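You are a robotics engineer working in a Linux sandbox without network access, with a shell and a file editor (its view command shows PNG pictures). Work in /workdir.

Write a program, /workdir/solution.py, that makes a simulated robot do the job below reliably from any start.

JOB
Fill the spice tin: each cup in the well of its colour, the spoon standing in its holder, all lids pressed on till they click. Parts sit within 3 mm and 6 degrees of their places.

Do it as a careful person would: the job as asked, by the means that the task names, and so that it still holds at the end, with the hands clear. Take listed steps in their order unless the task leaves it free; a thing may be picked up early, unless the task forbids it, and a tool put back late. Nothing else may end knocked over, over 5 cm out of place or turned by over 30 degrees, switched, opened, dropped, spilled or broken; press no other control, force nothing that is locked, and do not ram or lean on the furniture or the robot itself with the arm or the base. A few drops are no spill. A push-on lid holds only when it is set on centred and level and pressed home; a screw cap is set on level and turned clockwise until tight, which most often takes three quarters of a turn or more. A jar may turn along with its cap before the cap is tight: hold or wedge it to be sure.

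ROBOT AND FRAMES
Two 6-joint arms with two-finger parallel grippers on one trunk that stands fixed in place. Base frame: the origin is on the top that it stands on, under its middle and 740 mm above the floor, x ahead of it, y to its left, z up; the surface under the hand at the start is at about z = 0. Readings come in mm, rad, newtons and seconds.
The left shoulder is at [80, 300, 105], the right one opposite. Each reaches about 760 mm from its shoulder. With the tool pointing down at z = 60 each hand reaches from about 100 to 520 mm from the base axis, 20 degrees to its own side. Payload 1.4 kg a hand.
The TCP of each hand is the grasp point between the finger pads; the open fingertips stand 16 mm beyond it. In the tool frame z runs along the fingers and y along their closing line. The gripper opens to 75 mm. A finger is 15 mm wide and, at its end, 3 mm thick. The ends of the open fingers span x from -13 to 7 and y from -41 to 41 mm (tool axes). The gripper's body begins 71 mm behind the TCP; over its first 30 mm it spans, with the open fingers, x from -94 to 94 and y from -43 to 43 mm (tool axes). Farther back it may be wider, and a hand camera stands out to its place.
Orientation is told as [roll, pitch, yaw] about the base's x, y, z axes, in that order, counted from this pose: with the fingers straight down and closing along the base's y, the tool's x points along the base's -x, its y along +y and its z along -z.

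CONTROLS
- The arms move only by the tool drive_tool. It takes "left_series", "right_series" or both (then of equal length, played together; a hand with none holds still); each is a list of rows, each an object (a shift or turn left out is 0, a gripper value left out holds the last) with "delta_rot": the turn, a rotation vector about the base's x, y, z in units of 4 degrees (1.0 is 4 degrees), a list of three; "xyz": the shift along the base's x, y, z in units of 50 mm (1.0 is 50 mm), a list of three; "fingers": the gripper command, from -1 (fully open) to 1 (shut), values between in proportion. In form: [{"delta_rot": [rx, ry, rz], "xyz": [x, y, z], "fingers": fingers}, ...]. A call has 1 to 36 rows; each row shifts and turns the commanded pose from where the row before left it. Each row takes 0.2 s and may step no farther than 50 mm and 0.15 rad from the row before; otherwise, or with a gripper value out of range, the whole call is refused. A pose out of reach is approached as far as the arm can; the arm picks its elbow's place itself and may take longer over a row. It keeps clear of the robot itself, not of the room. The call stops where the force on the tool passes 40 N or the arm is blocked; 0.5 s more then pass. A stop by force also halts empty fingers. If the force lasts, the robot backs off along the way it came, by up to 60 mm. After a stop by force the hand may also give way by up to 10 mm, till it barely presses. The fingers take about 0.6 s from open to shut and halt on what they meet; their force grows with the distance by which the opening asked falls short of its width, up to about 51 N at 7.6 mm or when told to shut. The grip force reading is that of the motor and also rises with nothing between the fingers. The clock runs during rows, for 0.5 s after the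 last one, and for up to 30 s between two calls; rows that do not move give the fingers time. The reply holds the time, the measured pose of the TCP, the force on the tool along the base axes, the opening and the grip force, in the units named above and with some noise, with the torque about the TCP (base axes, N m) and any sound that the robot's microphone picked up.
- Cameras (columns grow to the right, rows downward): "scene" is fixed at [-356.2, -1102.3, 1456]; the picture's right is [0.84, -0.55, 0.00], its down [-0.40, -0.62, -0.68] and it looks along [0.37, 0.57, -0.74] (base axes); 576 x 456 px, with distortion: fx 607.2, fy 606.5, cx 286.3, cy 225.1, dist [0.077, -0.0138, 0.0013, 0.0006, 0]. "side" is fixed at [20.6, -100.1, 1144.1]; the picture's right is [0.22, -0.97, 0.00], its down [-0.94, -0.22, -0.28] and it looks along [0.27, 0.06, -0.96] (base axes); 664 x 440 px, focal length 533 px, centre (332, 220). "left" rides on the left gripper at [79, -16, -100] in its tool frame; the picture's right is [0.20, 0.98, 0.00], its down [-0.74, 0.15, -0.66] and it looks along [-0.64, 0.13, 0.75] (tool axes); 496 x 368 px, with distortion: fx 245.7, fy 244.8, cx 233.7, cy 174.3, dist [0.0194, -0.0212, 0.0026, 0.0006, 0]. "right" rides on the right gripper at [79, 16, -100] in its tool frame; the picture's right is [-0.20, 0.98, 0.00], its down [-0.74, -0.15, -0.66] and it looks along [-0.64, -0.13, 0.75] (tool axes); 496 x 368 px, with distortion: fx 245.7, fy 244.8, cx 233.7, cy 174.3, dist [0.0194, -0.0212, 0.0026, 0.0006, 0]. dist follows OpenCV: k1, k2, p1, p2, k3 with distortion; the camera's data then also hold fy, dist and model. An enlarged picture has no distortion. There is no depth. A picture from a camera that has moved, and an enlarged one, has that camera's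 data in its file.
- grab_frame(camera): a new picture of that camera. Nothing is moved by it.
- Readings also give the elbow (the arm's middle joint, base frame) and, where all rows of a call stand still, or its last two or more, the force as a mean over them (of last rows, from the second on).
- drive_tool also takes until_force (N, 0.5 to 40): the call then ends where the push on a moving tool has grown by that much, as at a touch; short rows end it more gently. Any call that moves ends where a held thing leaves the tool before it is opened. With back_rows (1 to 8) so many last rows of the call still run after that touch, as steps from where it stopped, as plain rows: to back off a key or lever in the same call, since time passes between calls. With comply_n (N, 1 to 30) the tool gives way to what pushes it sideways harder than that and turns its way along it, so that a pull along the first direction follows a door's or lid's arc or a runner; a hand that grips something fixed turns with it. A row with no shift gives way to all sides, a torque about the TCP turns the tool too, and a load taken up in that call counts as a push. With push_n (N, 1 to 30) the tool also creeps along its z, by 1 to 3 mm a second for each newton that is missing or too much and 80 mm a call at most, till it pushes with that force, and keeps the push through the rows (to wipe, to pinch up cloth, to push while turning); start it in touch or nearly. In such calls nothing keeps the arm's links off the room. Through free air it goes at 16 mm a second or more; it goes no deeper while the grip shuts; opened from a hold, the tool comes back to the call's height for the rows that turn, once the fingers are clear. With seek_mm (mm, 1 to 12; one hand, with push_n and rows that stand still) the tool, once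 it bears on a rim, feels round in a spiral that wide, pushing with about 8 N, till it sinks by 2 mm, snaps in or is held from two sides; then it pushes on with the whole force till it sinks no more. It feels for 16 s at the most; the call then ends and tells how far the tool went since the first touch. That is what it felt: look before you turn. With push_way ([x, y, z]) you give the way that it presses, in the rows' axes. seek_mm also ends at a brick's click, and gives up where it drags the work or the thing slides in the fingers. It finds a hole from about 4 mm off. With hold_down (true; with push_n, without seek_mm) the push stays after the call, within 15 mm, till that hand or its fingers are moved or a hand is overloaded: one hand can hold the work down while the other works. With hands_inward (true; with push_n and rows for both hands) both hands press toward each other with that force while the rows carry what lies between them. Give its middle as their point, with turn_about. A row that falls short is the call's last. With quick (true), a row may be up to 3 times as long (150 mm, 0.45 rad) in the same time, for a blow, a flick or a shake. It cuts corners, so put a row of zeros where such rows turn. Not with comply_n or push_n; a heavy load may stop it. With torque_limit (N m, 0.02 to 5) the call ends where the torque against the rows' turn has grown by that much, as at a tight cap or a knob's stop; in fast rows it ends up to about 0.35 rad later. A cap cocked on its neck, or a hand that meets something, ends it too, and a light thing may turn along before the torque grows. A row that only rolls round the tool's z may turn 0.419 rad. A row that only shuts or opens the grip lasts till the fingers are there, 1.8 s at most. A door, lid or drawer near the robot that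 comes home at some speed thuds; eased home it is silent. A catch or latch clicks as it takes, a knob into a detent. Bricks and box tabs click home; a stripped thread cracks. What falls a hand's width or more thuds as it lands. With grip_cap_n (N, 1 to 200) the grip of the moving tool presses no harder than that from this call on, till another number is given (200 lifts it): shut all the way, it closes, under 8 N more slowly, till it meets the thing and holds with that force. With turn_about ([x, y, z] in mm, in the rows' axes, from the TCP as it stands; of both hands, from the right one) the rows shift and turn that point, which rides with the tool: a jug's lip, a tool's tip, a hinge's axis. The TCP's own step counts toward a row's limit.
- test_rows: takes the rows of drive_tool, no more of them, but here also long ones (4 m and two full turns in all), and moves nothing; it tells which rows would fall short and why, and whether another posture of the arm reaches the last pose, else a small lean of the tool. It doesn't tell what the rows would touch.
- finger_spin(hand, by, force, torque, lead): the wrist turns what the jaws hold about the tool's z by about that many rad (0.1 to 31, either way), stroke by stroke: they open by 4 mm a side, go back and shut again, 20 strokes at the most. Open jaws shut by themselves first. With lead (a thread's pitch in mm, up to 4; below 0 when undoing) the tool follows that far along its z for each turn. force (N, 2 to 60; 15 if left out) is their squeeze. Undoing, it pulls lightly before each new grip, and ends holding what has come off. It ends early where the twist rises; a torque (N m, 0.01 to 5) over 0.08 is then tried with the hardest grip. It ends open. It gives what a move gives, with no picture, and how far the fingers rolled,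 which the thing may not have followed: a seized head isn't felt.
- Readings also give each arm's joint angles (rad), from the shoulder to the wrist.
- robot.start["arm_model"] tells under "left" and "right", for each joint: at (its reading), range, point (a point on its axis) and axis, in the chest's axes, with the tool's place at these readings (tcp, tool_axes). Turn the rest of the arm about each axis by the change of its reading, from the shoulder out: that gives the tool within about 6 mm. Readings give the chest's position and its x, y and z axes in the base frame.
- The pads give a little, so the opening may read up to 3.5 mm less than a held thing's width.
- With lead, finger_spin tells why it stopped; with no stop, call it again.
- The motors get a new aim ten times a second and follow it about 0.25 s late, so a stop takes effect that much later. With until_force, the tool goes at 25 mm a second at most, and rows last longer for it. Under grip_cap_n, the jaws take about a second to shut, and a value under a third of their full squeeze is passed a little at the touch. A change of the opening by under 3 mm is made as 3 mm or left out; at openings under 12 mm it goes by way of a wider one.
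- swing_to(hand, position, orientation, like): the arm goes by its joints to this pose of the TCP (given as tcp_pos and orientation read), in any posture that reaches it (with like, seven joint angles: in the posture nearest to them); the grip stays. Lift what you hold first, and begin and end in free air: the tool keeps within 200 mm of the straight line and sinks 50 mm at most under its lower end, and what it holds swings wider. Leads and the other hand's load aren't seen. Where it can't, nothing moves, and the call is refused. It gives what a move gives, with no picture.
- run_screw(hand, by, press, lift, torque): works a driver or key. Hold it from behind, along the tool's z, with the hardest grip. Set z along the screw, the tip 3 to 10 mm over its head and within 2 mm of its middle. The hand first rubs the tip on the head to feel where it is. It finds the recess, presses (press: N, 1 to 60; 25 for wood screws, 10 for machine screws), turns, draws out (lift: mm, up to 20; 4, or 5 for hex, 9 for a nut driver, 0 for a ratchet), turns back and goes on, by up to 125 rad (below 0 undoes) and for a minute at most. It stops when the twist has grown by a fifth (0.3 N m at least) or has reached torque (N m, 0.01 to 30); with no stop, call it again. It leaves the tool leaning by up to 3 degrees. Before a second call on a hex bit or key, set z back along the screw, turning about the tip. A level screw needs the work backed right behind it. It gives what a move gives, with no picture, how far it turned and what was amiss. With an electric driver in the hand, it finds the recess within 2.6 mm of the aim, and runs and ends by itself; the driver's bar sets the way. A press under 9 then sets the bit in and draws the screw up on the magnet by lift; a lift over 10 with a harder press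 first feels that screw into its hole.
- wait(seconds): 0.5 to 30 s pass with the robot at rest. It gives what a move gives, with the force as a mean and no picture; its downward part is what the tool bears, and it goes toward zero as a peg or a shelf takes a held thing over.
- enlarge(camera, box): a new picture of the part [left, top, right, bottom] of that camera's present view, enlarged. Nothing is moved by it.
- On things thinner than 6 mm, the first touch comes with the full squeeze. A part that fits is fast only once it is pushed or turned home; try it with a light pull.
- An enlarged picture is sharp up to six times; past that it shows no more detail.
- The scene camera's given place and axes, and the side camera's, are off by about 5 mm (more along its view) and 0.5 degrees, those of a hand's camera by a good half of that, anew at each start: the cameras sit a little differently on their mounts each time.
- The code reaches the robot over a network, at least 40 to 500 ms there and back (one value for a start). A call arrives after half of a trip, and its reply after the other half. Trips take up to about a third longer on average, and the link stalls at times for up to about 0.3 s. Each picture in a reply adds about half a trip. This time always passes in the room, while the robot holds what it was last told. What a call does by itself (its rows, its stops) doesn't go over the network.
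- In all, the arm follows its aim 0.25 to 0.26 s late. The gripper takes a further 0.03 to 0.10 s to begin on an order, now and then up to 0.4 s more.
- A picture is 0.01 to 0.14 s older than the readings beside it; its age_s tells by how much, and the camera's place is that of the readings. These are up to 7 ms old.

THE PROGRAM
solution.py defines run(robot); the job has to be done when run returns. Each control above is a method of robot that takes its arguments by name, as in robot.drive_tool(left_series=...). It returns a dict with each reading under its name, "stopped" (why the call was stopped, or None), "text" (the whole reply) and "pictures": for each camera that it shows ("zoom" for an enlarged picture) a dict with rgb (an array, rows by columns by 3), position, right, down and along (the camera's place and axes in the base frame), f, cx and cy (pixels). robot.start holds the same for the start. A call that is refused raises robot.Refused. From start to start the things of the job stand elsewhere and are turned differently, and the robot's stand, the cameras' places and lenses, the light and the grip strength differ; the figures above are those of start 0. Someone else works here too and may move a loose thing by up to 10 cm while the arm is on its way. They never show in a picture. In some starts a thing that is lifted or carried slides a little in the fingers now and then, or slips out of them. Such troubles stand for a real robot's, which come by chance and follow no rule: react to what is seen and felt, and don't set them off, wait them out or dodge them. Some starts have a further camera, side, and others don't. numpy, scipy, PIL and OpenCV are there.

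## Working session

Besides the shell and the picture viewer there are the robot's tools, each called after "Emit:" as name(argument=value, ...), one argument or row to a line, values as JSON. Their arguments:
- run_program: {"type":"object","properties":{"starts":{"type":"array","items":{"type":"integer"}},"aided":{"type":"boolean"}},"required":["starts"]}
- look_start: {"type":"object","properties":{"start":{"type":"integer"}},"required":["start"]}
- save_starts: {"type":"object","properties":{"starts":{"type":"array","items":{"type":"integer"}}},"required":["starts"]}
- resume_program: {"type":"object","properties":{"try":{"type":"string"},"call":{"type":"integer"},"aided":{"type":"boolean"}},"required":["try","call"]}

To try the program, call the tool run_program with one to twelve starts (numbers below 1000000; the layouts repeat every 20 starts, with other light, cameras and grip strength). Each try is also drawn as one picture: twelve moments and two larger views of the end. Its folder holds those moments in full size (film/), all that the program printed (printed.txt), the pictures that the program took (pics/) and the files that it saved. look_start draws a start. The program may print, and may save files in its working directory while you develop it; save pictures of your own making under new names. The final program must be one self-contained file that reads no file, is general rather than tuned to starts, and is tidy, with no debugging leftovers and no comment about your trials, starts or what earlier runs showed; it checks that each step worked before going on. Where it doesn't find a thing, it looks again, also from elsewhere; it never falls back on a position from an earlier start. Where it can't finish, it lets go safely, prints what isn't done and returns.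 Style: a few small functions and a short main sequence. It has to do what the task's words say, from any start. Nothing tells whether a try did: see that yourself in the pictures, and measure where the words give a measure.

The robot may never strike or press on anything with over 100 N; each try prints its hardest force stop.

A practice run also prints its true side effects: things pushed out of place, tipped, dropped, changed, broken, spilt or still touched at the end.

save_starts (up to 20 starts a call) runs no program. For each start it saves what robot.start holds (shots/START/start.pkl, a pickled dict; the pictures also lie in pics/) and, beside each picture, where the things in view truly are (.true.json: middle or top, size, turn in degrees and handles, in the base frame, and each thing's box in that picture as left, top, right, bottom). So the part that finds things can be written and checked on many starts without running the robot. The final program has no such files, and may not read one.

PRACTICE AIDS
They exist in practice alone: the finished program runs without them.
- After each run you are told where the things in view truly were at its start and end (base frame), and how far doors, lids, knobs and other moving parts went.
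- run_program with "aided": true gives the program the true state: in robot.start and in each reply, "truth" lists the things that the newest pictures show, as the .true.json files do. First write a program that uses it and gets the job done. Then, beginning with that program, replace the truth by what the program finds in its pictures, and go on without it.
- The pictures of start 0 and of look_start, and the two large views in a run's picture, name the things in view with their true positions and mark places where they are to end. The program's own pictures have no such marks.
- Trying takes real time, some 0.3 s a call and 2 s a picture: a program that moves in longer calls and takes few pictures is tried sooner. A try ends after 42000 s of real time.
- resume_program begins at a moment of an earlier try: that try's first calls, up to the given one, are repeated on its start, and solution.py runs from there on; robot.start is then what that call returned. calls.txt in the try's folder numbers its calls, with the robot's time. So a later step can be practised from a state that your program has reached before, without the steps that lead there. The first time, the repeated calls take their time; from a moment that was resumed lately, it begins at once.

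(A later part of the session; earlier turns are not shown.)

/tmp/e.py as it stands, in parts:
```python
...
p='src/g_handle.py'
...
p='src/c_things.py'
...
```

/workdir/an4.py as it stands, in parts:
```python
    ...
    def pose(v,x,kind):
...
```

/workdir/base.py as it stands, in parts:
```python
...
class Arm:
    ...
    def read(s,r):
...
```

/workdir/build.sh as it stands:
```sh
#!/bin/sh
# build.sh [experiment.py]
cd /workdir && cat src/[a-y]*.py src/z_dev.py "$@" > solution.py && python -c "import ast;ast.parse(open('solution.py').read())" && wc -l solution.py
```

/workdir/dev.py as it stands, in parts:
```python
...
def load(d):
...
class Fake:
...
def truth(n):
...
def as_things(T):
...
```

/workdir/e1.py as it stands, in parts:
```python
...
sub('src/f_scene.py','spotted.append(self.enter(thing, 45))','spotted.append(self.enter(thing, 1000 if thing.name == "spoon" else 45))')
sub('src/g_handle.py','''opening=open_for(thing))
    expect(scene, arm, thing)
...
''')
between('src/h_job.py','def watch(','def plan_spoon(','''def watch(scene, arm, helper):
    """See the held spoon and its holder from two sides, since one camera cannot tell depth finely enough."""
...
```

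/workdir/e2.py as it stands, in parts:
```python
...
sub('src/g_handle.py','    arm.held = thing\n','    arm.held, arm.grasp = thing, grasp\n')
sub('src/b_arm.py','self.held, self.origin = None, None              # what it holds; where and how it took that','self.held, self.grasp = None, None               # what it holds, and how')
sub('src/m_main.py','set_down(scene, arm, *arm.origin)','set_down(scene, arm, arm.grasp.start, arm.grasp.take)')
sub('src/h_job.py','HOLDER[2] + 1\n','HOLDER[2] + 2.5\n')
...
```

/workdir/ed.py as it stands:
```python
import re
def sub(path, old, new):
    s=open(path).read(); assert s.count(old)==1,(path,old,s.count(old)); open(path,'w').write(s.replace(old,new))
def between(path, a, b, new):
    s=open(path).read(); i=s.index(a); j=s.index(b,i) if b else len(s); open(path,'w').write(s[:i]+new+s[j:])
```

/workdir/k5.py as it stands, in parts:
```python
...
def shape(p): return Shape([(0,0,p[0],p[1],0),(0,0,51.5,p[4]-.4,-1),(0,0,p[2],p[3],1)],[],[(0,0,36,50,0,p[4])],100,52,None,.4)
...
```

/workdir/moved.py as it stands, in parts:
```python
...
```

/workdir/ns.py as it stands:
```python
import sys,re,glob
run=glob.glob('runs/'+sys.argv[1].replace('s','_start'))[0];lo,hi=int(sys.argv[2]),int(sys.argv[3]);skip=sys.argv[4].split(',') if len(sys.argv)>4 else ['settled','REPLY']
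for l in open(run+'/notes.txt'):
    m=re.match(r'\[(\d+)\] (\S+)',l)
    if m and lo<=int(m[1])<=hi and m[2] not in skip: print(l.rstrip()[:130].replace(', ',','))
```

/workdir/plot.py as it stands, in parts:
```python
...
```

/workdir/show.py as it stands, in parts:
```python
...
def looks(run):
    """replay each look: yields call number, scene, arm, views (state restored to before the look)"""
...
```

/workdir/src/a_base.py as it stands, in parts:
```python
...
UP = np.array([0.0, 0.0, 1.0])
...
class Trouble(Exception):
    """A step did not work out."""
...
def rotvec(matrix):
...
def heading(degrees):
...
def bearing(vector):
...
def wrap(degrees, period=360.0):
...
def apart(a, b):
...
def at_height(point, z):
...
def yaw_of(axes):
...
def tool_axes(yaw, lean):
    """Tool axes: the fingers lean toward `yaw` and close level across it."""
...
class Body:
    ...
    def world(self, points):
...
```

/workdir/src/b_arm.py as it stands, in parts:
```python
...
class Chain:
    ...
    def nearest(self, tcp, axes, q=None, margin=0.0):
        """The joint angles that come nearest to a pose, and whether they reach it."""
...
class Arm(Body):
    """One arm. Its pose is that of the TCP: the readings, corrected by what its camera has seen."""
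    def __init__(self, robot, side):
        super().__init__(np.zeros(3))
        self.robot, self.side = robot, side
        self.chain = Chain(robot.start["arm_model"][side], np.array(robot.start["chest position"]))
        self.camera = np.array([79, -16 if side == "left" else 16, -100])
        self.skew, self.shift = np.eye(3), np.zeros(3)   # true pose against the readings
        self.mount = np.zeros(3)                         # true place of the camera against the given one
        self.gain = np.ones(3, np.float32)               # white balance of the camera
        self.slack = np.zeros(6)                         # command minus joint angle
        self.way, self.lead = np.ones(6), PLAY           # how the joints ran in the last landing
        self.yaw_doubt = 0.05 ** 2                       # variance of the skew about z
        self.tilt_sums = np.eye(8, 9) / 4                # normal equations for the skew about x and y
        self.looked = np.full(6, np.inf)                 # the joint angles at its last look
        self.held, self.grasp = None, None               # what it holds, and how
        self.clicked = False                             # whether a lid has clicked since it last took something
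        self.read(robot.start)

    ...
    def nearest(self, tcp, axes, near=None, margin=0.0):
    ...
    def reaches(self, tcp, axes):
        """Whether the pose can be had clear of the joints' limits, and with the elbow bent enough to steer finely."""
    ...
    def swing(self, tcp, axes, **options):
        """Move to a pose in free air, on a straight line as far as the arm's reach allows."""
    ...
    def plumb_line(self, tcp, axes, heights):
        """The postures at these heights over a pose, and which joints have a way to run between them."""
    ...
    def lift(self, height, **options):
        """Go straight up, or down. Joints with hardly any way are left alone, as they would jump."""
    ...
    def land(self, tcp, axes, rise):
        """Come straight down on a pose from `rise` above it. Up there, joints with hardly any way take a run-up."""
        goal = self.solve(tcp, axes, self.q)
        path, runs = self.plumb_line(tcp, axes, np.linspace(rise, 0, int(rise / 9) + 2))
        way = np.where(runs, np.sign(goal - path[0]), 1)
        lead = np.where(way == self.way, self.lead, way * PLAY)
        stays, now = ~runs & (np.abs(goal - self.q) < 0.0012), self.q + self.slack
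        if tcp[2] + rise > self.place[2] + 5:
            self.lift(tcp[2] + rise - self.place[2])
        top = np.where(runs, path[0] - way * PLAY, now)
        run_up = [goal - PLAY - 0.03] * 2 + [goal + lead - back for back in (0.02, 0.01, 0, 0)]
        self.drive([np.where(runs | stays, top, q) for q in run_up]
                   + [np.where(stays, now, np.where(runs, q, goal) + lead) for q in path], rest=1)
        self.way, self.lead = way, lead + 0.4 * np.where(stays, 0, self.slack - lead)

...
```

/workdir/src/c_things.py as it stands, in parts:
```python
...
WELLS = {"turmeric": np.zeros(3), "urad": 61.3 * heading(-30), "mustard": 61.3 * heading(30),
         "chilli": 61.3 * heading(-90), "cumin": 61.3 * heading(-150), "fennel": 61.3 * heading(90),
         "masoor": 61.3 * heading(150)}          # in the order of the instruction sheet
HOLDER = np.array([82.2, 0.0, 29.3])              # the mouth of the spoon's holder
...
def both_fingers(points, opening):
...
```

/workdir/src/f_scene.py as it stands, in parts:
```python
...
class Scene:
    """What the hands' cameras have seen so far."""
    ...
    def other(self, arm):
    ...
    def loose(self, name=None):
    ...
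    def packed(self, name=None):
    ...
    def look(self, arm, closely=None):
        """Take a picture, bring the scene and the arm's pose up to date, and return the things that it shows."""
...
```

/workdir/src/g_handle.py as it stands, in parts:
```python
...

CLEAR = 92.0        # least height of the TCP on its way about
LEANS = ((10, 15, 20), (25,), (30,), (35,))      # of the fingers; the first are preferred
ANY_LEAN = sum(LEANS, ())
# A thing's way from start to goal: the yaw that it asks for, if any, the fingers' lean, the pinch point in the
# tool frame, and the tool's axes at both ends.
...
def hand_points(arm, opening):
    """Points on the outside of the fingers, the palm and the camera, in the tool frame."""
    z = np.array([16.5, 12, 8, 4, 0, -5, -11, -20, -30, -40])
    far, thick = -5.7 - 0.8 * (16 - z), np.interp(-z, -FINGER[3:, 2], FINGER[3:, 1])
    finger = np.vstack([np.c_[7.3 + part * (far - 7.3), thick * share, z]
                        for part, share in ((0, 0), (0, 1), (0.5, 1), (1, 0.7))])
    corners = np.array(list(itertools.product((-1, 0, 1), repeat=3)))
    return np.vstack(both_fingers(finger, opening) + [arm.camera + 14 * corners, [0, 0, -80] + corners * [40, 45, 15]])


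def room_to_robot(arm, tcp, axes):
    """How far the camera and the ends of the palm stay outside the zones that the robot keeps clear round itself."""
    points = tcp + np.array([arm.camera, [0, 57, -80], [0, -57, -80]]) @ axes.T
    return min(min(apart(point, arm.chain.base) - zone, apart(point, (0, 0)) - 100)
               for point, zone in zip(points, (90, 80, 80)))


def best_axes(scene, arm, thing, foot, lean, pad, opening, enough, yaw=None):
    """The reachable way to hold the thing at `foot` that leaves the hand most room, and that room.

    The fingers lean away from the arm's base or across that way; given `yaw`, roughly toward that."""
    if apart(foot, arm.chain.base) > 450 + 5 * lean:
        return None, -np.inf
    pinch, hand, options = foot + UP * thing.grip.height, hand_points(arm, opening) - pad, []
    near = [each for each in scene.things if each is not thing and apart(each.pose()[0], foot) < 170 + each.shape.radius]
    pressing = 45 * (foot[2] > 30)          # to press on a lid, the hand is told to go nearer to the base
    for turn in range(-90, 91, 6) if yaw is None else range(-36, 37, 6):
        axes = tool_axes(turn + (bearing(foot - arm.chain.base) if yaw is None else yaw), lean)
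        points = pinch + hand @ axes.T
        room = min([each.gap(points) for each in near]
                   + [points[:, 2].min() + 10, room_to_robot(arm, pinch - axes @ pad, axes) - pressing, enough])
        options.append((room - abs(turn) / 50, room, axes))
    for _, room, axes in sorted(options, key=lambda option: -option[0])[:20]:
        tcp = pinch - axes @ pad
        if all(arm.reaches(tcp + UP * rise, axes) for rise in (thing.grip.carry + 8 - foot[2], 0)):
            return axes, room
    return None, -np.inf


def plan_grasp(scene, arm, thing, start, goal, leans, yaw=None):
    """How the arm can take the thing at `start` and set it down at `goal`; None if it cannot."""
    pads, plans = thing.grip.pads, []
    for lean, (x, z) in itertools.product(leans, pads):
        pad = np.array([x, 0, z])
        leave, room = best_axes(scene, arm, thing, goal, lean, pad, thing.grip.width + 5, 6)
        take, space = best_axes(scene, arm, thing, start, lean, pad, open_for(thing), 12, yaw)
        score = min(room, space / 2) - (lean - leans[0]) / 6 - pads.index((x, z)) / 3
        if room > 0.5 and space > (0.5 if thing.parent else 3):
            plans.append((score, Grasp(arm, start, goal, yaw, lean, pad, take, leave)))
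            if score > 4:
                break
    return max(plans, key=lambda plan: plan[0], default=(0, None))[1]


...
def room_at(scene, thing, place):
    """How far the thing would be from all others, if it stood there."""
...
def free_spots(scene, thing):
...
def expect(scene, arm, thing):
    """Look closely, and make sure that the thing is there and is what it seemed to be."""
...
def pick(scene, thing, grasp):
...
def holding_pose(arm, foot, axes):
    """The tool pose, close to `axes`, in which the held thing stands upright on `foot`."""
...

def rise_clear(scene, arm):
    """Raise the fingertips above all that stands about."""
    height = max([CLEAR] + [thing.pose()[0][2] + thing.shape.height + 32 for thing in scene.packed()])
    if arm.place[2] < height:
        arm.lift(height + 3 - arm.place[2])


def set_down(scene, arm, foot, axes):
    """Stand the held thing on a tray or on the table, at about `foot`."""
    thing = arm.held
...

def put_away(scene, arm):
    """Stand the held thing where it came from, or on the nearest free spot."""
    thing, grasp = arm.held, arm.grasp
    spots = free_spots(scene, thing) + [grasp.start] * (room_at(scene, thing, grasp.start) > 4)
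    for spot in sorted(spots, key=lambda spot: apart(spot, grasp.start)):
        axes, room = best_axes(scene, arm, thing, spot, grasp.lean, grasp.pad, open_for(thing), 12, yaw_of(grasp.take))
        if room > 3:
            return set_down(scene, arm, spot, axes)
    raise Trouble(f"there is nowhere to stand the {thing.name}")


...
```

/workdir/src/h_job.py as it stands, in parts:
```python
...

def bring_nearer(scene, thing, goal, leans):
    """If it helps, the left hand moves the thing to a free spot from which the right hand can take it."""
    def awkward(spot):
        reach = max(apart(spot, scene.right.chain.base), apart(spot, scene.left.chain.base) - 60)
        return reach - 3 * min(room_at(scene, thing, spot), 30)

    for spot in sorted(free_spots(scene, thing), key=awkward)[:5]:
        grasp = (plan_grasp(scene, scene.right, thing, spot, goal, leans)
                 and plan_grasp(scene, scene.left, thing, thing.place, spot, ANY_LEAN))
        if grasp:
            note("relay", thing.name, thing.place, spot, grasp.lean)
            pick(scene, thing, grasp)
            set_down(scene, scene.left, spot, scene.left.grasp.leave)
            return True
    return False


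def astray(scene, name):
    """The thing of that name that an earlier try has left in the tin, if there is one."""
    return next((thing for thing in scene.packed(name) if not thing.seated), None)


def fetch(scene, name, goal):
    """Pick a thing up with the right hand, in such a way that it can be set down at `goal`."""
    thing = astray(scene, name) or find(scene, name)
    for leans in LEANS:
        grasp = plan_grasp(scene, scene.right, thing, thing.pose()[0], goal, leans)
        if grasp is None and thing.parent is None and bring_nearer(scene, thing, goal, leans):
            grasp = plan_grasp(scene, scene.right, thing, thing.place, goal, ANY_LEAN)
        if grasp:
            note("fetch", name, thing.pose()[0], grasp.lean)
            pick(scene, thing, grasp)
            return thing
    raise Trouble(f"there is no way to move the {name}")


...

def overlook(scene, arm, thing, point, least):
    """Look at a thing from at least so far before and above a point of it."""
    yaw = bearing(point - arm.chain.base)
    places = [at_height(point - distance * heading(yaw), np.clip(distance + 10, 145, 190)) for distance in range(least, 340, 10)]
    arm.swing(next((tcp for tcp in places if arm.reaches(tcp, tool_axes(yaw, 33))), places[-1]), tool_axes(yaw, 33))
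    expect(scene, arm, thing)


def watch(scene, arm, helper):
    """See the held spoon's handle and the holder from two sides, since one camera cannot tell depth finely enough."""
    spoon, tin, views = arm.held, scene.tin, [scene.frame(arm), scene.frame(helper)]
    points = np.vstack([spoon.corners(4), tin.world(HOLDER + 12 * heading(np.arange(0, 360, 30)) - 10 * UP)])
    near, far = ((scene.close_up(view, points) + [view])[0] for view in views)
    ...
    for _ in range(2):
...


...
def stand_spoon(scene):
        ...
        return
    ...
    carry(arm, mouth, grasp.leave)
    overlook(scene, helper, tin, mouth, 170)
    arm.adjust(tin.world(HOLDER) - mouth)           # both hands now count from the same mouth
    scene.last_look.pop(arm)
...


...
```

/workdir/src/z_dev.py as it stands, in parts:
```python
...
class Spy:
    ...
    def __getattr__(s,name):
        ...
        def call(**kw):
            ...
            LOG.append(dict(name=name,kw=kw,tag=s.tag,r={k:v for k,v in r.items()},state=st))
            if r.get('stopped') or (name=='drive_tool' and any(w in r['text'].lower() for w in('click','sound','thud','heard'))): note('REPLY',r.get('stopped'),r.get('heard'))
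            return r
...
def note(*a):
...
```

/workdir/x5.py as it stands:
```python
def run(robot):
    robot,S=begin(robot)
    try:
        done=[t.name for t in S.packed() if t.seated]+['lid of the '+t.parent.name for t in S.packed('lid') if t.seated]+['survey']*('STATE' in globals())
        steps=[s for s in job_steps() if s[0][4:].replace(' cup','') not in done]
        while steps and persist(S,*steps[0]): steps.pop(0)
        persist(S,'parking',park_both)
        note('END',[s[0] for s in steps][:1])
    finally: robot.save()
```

```bash
cd /workdir; python ns.py 029s29 150 208 | head -24; python tr.py 029s29 150 200 urad | awk 'NR%2' | cut -c1-100; echo; python ns.py 029s25 68 150 | head -40;python tr.py 029s25 68 150 tin,spoon | awk 'NR%3==0' | cut -c1-110
```

```text
[152] seated turmeric [-0.7,0.6,-0.2] 0.5 TRUE [-1.0,0.0] z4 t0
[152] DONE the turmeric cup
[152] relay urad [364.5,132.5,4.0] [180.0,-180.0,0.0] 25
[156] hover urad [-4.8,3.0,0.0] 25 [-0.0,0.0,5.2]
[159] over urad [-0.3,-0.9,19.6] 5.2
[160] down [-1.9,-1.1,-0.9]
[163] gripped 54.9 [-2.6,-0.2,-0.9] [0.2,-0.1,-0.1]
[165] lifted [-1.8,-0.5,-0.5] [0.3,-0.4,-0.1]
[172] fetch urad [180.6,-177.8,0.0] 10
[176] hover urad [-5.3,-7.4,0.0] 10 [2.8,6.5,-0.2]
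[179] TROUBLE the urad cup: the urad is not to be seen
[180] relay urad [146.7,-247.3,4.0] [180.0,-180.0,0.0] 35
[184] hover urad [6.9,6.4,-0.0] 35 [-0.0,0.0,4.8]
[187] over urad [-10.6,4.8,87.8] 5.1
[190] over urad [-5.3,11.0,90.2] 5.0
[193] over urad [-1.3,11.1,88.8] 5.7
[196] over urad [-2.0,12.2,88.8] 5.3
[199] over urad [11.1,24.1,68.6] 5.2
[200] down [23.3,23.9,11.7]
[207] TROUBLE the urad cup: the fingers do not come down round the urad
[207] relay urad [152.9,-242.0,4.0] [180.0,-180.0,0.0] 35
151 r [402, -246, 96] [('ura', [359, 132, 25], 0)]
158 l [354, 138, 66] [('ura', [359, 132, 25], 0)]
165 l [354, 139, 120] [('ura', [358, 131, 99], 1)]
171 l [180, -173, 105] [('ura', [174, -189, 21], 0)]
178 r [172, -190, 66] [('ura', [146, -252, 21], 0)]
186 l [157, -223, 133] [('ura', [146, -252, 21], 0)]
192 l [165, -232, 133] [('ura', [146, -252, 21], 0)]
198 l [178, -242, 114] [('ura', [146, -252, 21], 0)]

[68] lifted [2.1,0.2,0.1] [0.1,0.2,-0.1]
[80] watch [75.2,75.8] [10.8,10.0,1.1]
[89] watch [74.8,54.9] [11.6,9.8,1.2]
[89] mouth [9.6,7.7,75.9] [0.1,0.2] TRUE [75.9,4.7] z97 t2
[97] watch [74.5,55.0] [11.2,9.9,1.1]
[97] mouth [-0.4,-2.0,71.0] [-0.7,1.7] TRUE [65.2,-4.7] z91 t3
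[105] watch [74.5,54.6] [10.2,10.1,0.9]
[105] mouth [0.1,-1.4,71.2] [-0.5,1.7] TRUE [67.2,-3.7] z91 t3
[113] watch [73.6,54.7] [11.0,9.9,1.1]
[113] mouth [0.6,-2.2,71.2] [-0.3,2.2] TRUE [67.2,-4.7] z91 t4
[121] watch [73.9,56.9] [11.9,9.7,1.3]
[121] mouth [1.0,-2.0,74.9] [0.2,2.1] TRUE [67.2,-3.7] z94 t4
[129] watch [72.6,57.4] [11.0,9.9,1.0]
[129] mouth [0.6,-1.3,75.3] [1.0,2.9] TRUE [69.1,-2.6] z95 t6
[133] watch [73.0,57.6] [12.1,9.7,1.3]
[133] sunk [0.3,-1.3,75.6] [3.3,3.5] [2.3,-2.8,0.8] TRUE [69.1,-2.6] z95 t6
[141] watch [74.8,53.2] [12.5,9.6,1.4]
[141] mouth [0.9,1.8,76.4] [2.4,2.5] TRUE [72.0,0.5] z94 t10
[149] watch [75.8,50.0] [15.6,8.7,2.6]
[149] TROUBLE the spoon: the spoon is not seen at its holder
74 r [300, -270, 177] [('spi', [378, -204, 25], 0), ('bra', [461, -198, 99], 2)]
87 l [452, -200, 142] [('spi', [378, -204, 25], 0), ('bra', [454, -202, 124], 2)]
96 r [300, -273, 176] [('spi', [378, -204, 25], 0), ('bra', [443, -211, 117], 3)]
111 l [443, -208, 137] [('spi', [378, -204, 25], 0), ('bra', [445, -211, 118], 4)]
120 r [300, -274, 176] [('spi', [378, -204, 25], 0), ('bra', [445, -210, 121], 4)]
131 l [444, -208, 141] [('spi', [378, -204, 25], 0), ('bra', [447, -209, 122], 6)]
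140 r [291, -276, 176] [('spi', [378, -204, 25], 0), ('bra', [450, -206, 122], 10)]
```

```bash
cd /workdir
python - <<'E'
from dev import *
d=load('runs/029_start25');a=Arm(Fake(d['start']),'left')
for i in list(range(71,77))+list(range(80,86)):
    l=d['log'][i];r=l['r']
    if l['name']=='drive_tool':
        a.read(r);print(i+1,list(l['kw'])[0][:5],len(list(l['kw'].values())[0]),a.read_tcp.round(),a.q.round(2),r['text'].split('time_s')[0][:230].replace('\n',' '))
d=load('runs/029_start22');a=Arm(Fake(d['start']),'left')
for i in range(768,777):
    l=d['log'][i];r=l['r']
    if l['name']=='drive_tool':
        a.read(r);print(i+1,list(l['kw'])[0][:5],len(list(l['kw'].values())[0]),a.read_tcp.round(),a.force,a.width,r['text'].split('time_s')[0][:130].replace('\n',' '))
E
python ns.py 029s22 760 792 | cut -c1-100
```

```text
72 left_ 10 [ 460. -198.  118.] [1.   0.89 0.86 0.45 2.09 0.34] 
73 right 11 [ 460. -198.  118.] [1.   0.89 0.86 0.45 2.09 0.34] 
76 left_ 10 [ 461. -198.  113.] [1.   0.88 0.9  0.41 2.09 0.34] 
81 left_ 2 [ 463. -199.  121.] [1.   0.89 0.87 0.42 2.09 0.34] 
82 left_ 13 [ 456. -203.  123.] [1.01 0.88 0.88 0.42 2.09 0.34] 
83 left_ 13 [ 450. -203.  145.] [1.03 0.84 0.88 0.43 2.11 0.34] 
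84 left_ 13 [ 453. -202.  144.] [1.02 0.85 0.88 0.43 2.11 0.34] 
85 left_ 13 [ 452. -200.  142.] [1.02 0.84 0.88 0.44 2.1  0.34] 
86 left_ 13 [ 452. -200.  142.] [1.02 0.84 0.88 0.44 2.1  0.34] 
770 left_ 10 [454. 280. 103.] [ 0.1  1.4 -1.6] 11.9 
772 left_ 18 [175. -40. 110.] [-1.5  3.3 -1.7] 11.9 
774 left_ 17 [174. -37.  31.] [ 0.7 -0.9  9.1] 11.9 
775 left_ 4 [176. -38.  30.] [-1.7 -0.9  0.2] 30.0 
776 left_ 4 [176. -38.  30.] [ 0.9  0.4 -0.1] 16.8 
777 left_ 9 [176. -36.  91.] [-0.9 -0.4 -1.8] 16.8 
[761] over lid [2.0,0.5,14.3] 2.7
[765] over lid [1.6,0.5,15.8] 2.7
[766] down [1.5,0.2,0.2]
[769] gripped 11.4 [2.1,0.8,-0.2] [-0.5,-0.3,0.1]
[771] lifted [2.2,0.8,0.5] [-0.6,-0.5,0.1]
[775] TROUBLE the lid of the fennel cup: stopped in row 1 (left hand): the force on the tool passed 
[777] relay lid [349.3,376.1,4.0] [180.0,-40.0,0.0] 10
[780] hover lid [-0.5,-7.1,-0.0] 10 [4.5,-1.5,3.4]
[783] over lid [-1.6,0.4,12.0] 2.6
[784] down [-1.4,0.4,-0.3]
[787] gripped 11.8 [-1.5,0.5,0.1] [0.1,0.2,-0.0]
[789] lifted [-1.2,0.7,0.8] [-0.3,0.8,0.0]
[791] TROUBLE the lid of the fennel cup: there is no room for the lid
```

```bash
cd /workdir && python - <<'E'
from show import *
d=load('runs/029_start25')
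for i in (81,82):
    l=d['log'][i];print(i+1,(np.cumsum([r['xyz'] for r in l['kw']['left_series']],0)*50).round()[[0,2,5,6,8,-1]].tolist())
for n,make in looks('029_start25'):
    if n in(87,):
        S,a,V=make();a=S.left;sp=a.held;print(n,a.place,a.q,a.slack,np.degrees(rotvec(a.skew)),yaw_of(a.axes),S.tin.world(HOLDER),sp.pose()[0])
        tcp,ax=holding_pose(a,S.tin.world(HOLDER+5*UP),a.axes);print(tcp,a.nearest(tcp,ax,a.q))
        print(a.plumb_line(tcp,ax,np.linspace(38,0,6)));break
E
```

```text
82 [[-3.0, 2.0, 32.0], [-11.0, -5.0, 6.0], [-20.0, -11.0, -5.0], [-20.0, -10.0, -16.0], [-21.0, -9.0, -31.0], [-21.0, -9.0, -48.0]]
83 [[4.0, 8.0, 38.0], [-4.0, 0.0, 12.0], [-12.0, -6.0, 0.0], [-13.0, -5.0, -10.0], [-14.0, -4.0, -25.0], [-14.0, -3.0, -43.0]]
87 [ 463.03 -189.91  142.58] [1.02 0.84 0.88 0.44 2.1  0.34] [ 0.01  0.02  0.02 -0.01  0.01  0.01] [-1.08 -0.77  0.78] -22.2569846427035 [ 460.47 -201.63   29.3 ] [ 470.03 -193.45   94.33]
[ 453.89 -198.49   82.63] (array([1.04, 0.88, 1.05, 0.26, 2.11, 0.35]), True)
(array([[1.04, 0.87, 0.92, 0.4 , 2.11, 0.35],
       [1.04, 0.86, 0.95, 0.37, 2.11, 0.35],
       [1.04, 0.87, 0.98, 0.34, 2.11, 0.35],
       [1.04, 0.87, 1.01, 0.31, 2.11, 0.35],
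       [1.04, 0.87, 1.03, 0.28, 2.11, 0.35],
       [1.04, 0.88, 1.05, 0.26, 2.11, 0.35]]), array([False, False,  True,  True, False, False]))
```

```bash
cd /workdir && python - <<'E'
from dev import *
import re,collections
for run in sorted(glob.glob('runs/029_*')):
    d=load(run);o=[]
    for i,l in enumerate(d['log']):
        t=l['r']['text']
        if 'reach' in t:
            o.append(i+1)
            if run[-2:]=='25' and i==81 or run[-2:]=='29' and len(o)==1: print([x for x in t.split('\n') if 'reach' in x])
    print(run,len(o),o[:14])
E
```

```text
runs/029_start22 0 []
['left hand out of reach, approached as far as the arm can: row 3 (row 3: the arm would meet the other arm; short by 8.0 mm and 0.017 rad)']
runs/029_start25 107 [73, 76, 82, 83, 84, 85, 86, 90, 91, 92, 93, 94, 98, 99]
runs/029_start28 0 []
['left hand out of reach, approached as far as the arm can: row 24 (row 24: the arm would meet the other arm; short by 19.0 mm and 0.017 rad)']
runs/029_start29 62 [182, 185, 188, 191, 194, 197, 201, 202, 203, 204, 205, 206, 207, 208]
runs/029_start37 1 [77]
runs/029_start39 0 []
```

```bash
cd /workdir && python - <<'E'
from ed import *
f='src/b_arm.py'
sub(f,'''        self.way, self.lead = way, lead + 0.4''','''        if np.linalg.norm(self.place - tcp) > 25:
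            raise Trouble(f"the {self.side} hand does not get to {np.round(tcp)}")
        self.way, self.lead = way, lead + 0.4''')
f='src/g_handle.py'
sub(f,"ANY_LEAN = sum(LEANS, ())\n","""ANY_LEAN = sum(LEANS, ()) + (0,)
# How near the robot lets the left TCP come to its base, by the turn of the hand from pointing away from it.
NEAREST = (-45, -30, -15, 0, 15, 30, 45, 70), (128, 165, 182, 182, 150, 102, 116, 136)
""")
between(f,"def room_to_robot(","def best_axes(",'''def room_to_robot(scene, arm, tcp, turn, lean):
    """How far the TCP stays outside the zones that the robot keeps clear round itself."""
    nearest = np.interp(turn if arm is scene.left else -turn, *NEAREST) * (0.9 + lean / 100)
    return min(apart(tcp, arm.chain.base) - nearest, apart(tcp, scene.other(arm).chain.base) - 150)


''')
sub(f,'''                   + [points[:, 2].min() + 10, room_to_robot(arm, pinch - axes @ pad, axes) - pressing, enough])''',
'''                   + [points[:, 2].min() + 10, np.linalg.norm(points[:, :2], axis=1).min() - 80, enough,
                      room_to_robot(scene, arm, pinch - axes @ pad, turn, lean) - pressing])''')
sub(f,"- (lean - leans[0]) / 6","- abs(lean - leans[0]) / 6")
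sub(f,"[arm.camera + 14 * corners, [0, 0, -80]","[camera, [0, 0, -80]")
sub(f,"    return np.vstack(both_fingers(finger, opening)",'''    camera = [79, -16 if arm.side == "left" else 16, -100] + 14 * corners
    return np.vstack(both_fingers(finger, opening)''')
sub('src/b_arm.py',"        self.camera = np.array([79, -16 if side == \"left\" else 16, -100])\n","")
f='src/h_job.py'
between(f,"def bring_nearer(","def astray(",'''def relay(scene, thing, goal, leans):
    """If it helps, move the thing to a free spot from which the right hand can take it to its goal."""
    def awkward(spot):
        right, left = apart(spot, scene.right.chain.base), apart(spot, scene.left.chain.base)
        return max(right, left - 60) + 2 * max(240 - right, 0) - 3 * min(room_at(scene, thing, spot), 30)

    for spot in sorted(free_spots(scene, thing), key=awkward)[:5]:
        for arm in (scene.left, scene.right) if plan_grasp(scene, scene.right, thing, spot, goal, leans) else ():
            grasp = plan_grasp(scene, arm, thing, thing.place, spot, ANY_LEAN)
            if grasp:
                note("relay", thing.name, thing.place, spot, grasp.lean, arm.side)
                pick(scene, thing, grasp)
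                set_down(scene, arm, spot, arm.grasp.leave)
                return True
    return False


''')
sub(f,"and bring_nearer(","and relay(")
between(f,"def overlook(","def watch(",'''def overlook(scene, arm, thing, point, least, yaw=None):
    """Look at a thing from at least so far before and above a point of it, toward `yaw` or away from the base."""
    yaw = bearing(point - arm.chain.base) if yaw is None else yaw
    for distance in range(least, 340, 10):
        tcp = at_height(point - distance * heading(yaw), np.clip(distance + 10, 145, 190))
        if arm.reaches(tcp, tool_axes(yaw, 33)):
            break
    arm.swing(tcp, tool_axes(yaw, 33))
    expect(scene, arm, thing)


''')
sub(f,"    overlook(scene, helper, tin, mouth, 170)\n","    overlook(scene, helper, tin, mouth, 170, yaw_of(grasp.leave) + (72 if helper is scene.right else -66))\n")
sub('src/m_main.py',"""            put_away(scene, arm)
""","""            put_away(scene, arm)
    elif thing:
        scene.look(arm)
""")
E
cat t9.py | tail -12 | cut -c1-260; cat x6.py
```

```text
for n in range(20):
    st=pickle.load(open(f'shots/{n}/start.pkl','rb'));S=Scene(Fake(st));S.things=as_things(truth(n));S.tin=tin=S.loose('tin')[0]
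    if not S.loose('spoon'): print(n,'no spoon');continue
    sp=S.loose('spoon')[0];sp.shape=SPOON_IN_STAND
    try: g=plan_spoon(S,sp,tin.world(HOLDER-10*UP))
    except Trouble: print(n,'FAIL');continue
    out=[]
    for a in(S.left,S.right): a.swing=lambda p,A,a=a:out.append('%s%d%s'%(a.side[0],p[2]-10,'' if a.reaches(p,A) else '!'))
    h=S.right if g.arm is S.left else S.left
    overlook(S,g.arm,sp,sp.place,110);overlook(S,g.arm,tin,tin.world(HOLDER),170);overlook(S,h,tin,tin.world(HOLDER),170)
    room=lambda foot,A,o:min(e.gap(foot+UP*43+(hand_points(g.arm,o)-g.pad)@A.T) for e in S.things if e is not sp)
    print(n,g.arm.side,'lean %d take %d leave %d spoonyaw %d final-tin %d room %.0f %.0f'%(round(np.degrees(np.arccos(-g.take[2,2]))),yaw_of(g.take),yaw_of(g.leave),yaw_of(sp.axes),wrap(yaw_of(g.leave)+90-yaw_of(tin.axes),180),room(sp.place,g.take,32),room(tin
def run(robot):
    robot,S=begin(robot)
    try:
        if 'STATE' not in globals(): survey(S)
        stand_spoon(S)
        park(S,S.left);park(S,S.right)
    except Trouble as e: note('TROUBLE',e)
    finally: robot.save()
```

```bash
cd /workdir && python - <<'E'
from ed import *
f='src/g_handle.py'
sub(f,"def room_to_robot(scene, arm, tcp, turn, lean):","def room_to_robot(scene, arm, tcp, axes, lean):")
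sub(f,"    nearest = np.interp(","    turn = wrap(yaw_of(axes) - bearing(tcp - arm.chain.base))\n    nearest = np.interp(")
sub(f,"pinch - axes @ pad, turn, lean)","pinch - axes @ pad, axes, lean)")
s=open('t9.py').read();i=s.index('    for a in(S.left,S.right): a.swing')
open('t9.py','w').write(s[:i]+'''    for a in(S.left,S.right): a.swing=lambda p,A,a=a:out.append('%s%s%s turn%d'%(a.side[0],p.round().astype(int).tolist(),'' if a.reaches(p,A) else '!',yaw_of(A)-bearing(p-a.chain.base)))
    h=S.other(g.arm);overlook(S,h,tin,tin.world(HOLDER),170,yaw_of(g.leave)+(72 if h is S.right else -66))
    print(n,g.arm.side[0],g.lean,'leave %d'%yaw_of(g.leave),*out)
''')
E
python t9.py | paste - - - ; (python t6.py 0 > /tmp/a.txt &) ; python t6.py 1 > /tmp/b.txt; sleep 5; cat /tmp/a.txt /tmp/b.txt | grep -c FAIL;  cat /tmp/a.txt /tmp/b.txt | grep -o "[LR][0-9]*" | sort | uniq -c | tr '\n' ' '
cat > t29.py <<'E'
from dev import *
import dev;dev.note=lambda *a:print(*a)
st=pickle.load(open('shots/9/start.pkl','rb'));S=Scene(Fake(st));S.things=as_things(truth(9));S.tin=S.loose('tin')[0]
for t in S.things: t.proof=2
S.spots={(x,y,0) for x in range(180,280,20) for y in range(-300,-160,20)};u=S.loose('urad')[0];u.place=np.array([146.,-252,0])
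def pick(S,t,g): g.arm.grasp=g
def set_down(S,a,spot,ax): u.place=spot
dev.pick=pick;dev.set_down=set_down;fetch(S,'urad',S.tin.world(WELLS['urad']+4*UP))
E
python t29.py 2>&1 | tail -3
```

```text
0 l 35 leave -31 r[330, -188, 180] turn17	1 l 50 leave -29 r[302, -312, 180] turn45	2 l 40 leave -19 r[371, -227, 180] turn39
3 l 40 leave -32 r[338, -216, 180] turn22	4 r 55 leave 4 l[353, -103, 190] turn-7	5 l 55 leave -33 r[327, -312, 180] turn40
6 r 50 leave 0 l[371, -88, 190] turn-14	7 l 30 leave -42 r[266, -184, 180] turn0	8 l 40 leave -29 r[363, -195, 180] turn23
9 r 55 leave 7 l[387, -83, 190] turn-9	10 r 40 leave 0 l[320, -135, 190] turn-6	11 l 45 leave -33 r[349, -233, 180] turn25
12 l 45 leave -31 r[328, -271, 180] turn34	13 l 50 leave -51 r[280, -244, 180] turn5	14 no spoon
15 l 35 leave -44 r[315, -175, 180] turn1	16 no spoon	17 l 55 leave -37 r[350, -294, 180] turn33
18 l 40 leave -33 r[331, -221, 180] turn21	19 l 30 leave -38 r[251, -192, 180] turn4	
0
    137 L10       4 L15       4 L20     246 R10      31 R15      22 R20   File "/workdir/src/h_job.py", line 88, in fetch
    raise Trouble(f"there is no way to move the {name}")
dev.Trouble: there is no way to move the urad
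```

```bash
cd /workdir && cat >> t29.py <<'E'
E
python - <<'E'
s=open('/workdir/t29.py').read().replace(";fetch(S,'urad',S.tin.world(WELLS['urad']+4*UP))","")
s+='''
a=S.right;b=bearing(u.place-a.chain.base)
for lean in (0,10):
  for z in (52,130):
    ax=tool_axes(b-30,lean);print(lean,z,a.nearest(at_height(u.place,z),ax,margin=.07),room_to_robot(S,a,u.place,ax,lean))
print(best_axes(S,a,u,u.place,0,np.array([-1,0,10]),75,12)[1],len(free_spots(S,u)))
for sp in free_spots(S,u)[::6]: print(sp,bool(plan_grasp(S,a,u,sp,S.tin.world(WELLS['urad']+4*UP),LEANS[0])),best_axes(S,a,u,sp,0,np.array([-1,0,10]),61,6)[1])
'''
exec(s)
E
```

```text
0 52 (array([ 0.35, -0.52,  2.5 ,  1.16,  1.57,  0.36]), True) 6.698984766341624
0 130 (array([ 0.35, -0.52,  2.19,  1.47,  1.57,  0.36]), False) 6.698984766341624
10 52 (array([ 0.45, -0.71,  2.56,  1.14,  1.65,  0.45]), True) -3.5010152336583786
10 130 (array([ 0.45, -0.67,  2.23,  1.43,  1.65,  0.45]), True) -3.5010152336583786
-inf 35
[ 180 -260    0] True 6
[ 220 -260    0] True 6
[ 200 -220    0] True 6
[ 240 -280    0] True 6
[ 220 -200    0] True 6
[ 220 -220    0] True 6
```

```bash
cd /workdir && sed -i 's/^ANY_LEAN = sum(LEANS, ()) + (0,)/ANY_LEAN = sum(LEANS, ()) + (5,)/' src/g_handle.py && python - <<'E'
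import glob,re,numpy as np,collections
Z=collections.defaultdict(list)
for f in sorted(glob.glob('runs/029_*/notes.txt')):
    if 'start29' in f: continue
    for l in open(f):
        m=re.match(r'\[(\d+)\] over (big lid|\w+) \[(.*?)\] (\S+)',l)
        if m:
            z=float(m[3].split(',')[2]);Z[m[2]].append(z)
            if abs(z-18)>7 or abs(float(m[4]))>10: print(f[9:16],l.strip())
E
python ns.py 029s22 338 356 | cut -c1-90; python tr.py 029s22 340 352 cumin | cut -c1-80; python moved.py 029_start39 029_start37 2>&1 | grep -i "tin\|spi" | head -8 | cut -c1-140
```

```text
start28 [322] over cumin [-1.9, -1.7, 8.1] -5.5
start28 [589] over lid [3.0, 1.1, 7.9] -3.3
start28 [790] over lid [0.9, -0.6, 10.9] -1.1
start37 [508] over lid [-3.3, -2.2, 10.9] -1.2
start39 [133] over turmeric [1.7, -1.7, 11.5] -11.3
start39 [430] over masoor [1.5, -1.1, 10.8] -1.4
[342] fetch cumin [180.6,-34.3,0.0] 10
[346] hover cumin [-9.9,-2.1,0.0] 10 [-0.0,-0.0,-1.0]
[349] TROUBLE the cumin cup: the cumin is not to be seen
[350] fetch cumin [116.2,12.3,4.0] 10
[353] hover cumin [1.2,8.1,-0.0] 10 [-0.0,-0.0,1.0]
[356] over cumin [-3.1,2.0,18.5] 1.2
341 l [177, -37, 99] [('cum', [169, -34, 21], 0)]
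345 r [181, -34, 124] [('cum', [169, -34, 21], 0)]
348 r [171, -40, 67] [('cum', [115, 24, 21], 0)]
352 r [120, 11, 136] [('cum', [115, 24, 21], 0)]
029_start37 call 119 - 123 t 182 round spice tin [ 406. -197.   25.] -90.0 -> [ 400. -192.   25.] -91.0 hands [[270.0, 175.0, 122.0], [302.0
```

```bash
cd /workdir && python moved.py 029_start37 2>&1 | cut -c13-120 | head -5; python ns.py 029s37 110 128 | cut -c1-80; python tr.py 029s39 0 900 tin | awk '{k=$0; sub(/^[^(]*/,"",k); if(k!=p) print; p=k}' | cut -c1-70 | head -12; python - <<'E'
s=open('/workdir/t29.py').read().replace("146.,-252,0","115.,12,0")
exec(s)
E
```

```text
call 119 - 123 t 182 round spice tin [ 406. -197.   25.] -90.0 -> [ 400. -192.   25.] -91.0 hands [[270.0, 1
[111] watch [75.4,86.1] [-9.8,-7.7,11.0]
[111] mouth [-0.7,-0.3,15.6] [-0.1,0.1] TRUE [80.0,0.0] z39 t1
[116] watch [72.4,85.1] [-12.2,-7.9,9.3]
[116] sunk [-2.2,-0.9,-2.5] [-0.5,0.9] [0.2,-0.8,1.3] TRUE [82.0,1.0] z22 t1
[120] seated spoon [-0.7,0.6,-0.8] 1.0 TRUE [81.0,1.0] z12 t0
[121] DONE the spoon
[121] relay turmeric [262.1,163.6,4.0] [180.0,-180.0,0.0] 25
[124] hover turmeric [-11.1,-6.0,-0.0] 25 [-12.2,-7.9,5.9]
[127] over turmeric [4.0,2.0,23.3] 6.1
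3 r [289, -429, 133] [('spi', [310, -105, 25], 0)]
224 r [371, -128, 98] [('spi', [312, -105, 25], 0)]
259 r [364, -54, 99] [('spi', [314, -105, 25], 0)]
422 r [306, -27, 102] [('spi', [316, -103, 25], 0)]
482 r [260, -64, 99] [('spi', [318, -103, 25], 0)]
fetch urad [115.  12.   0.] 20
```

```bash
cd /workdir && python - <<'E'
from ed import *
f='src/g_handle.py'
between(f,"def rise_clear(","def set_down(",'''def rise_clear(scene, arm):
    """Raise the hand above all that stands about."""
    top = max([60] + [thing.pose()[0][2] + thing.shape.height for thing in scene.packed()])
    lacking = top + 19 - arm.world(hand_points(arm, arm.width))[:, 2].min()
    if lacking > 3:
        arm.lift(lacking)


''')
sub(f,"CLEAR = 92.0        # least height of the TCP on its way about\n","")
E
grep -n "CLEAR" src/*.py; ./build.sh x5.py && python -c "import solution" && echo built
```

```text
1537 solution.py
built
```

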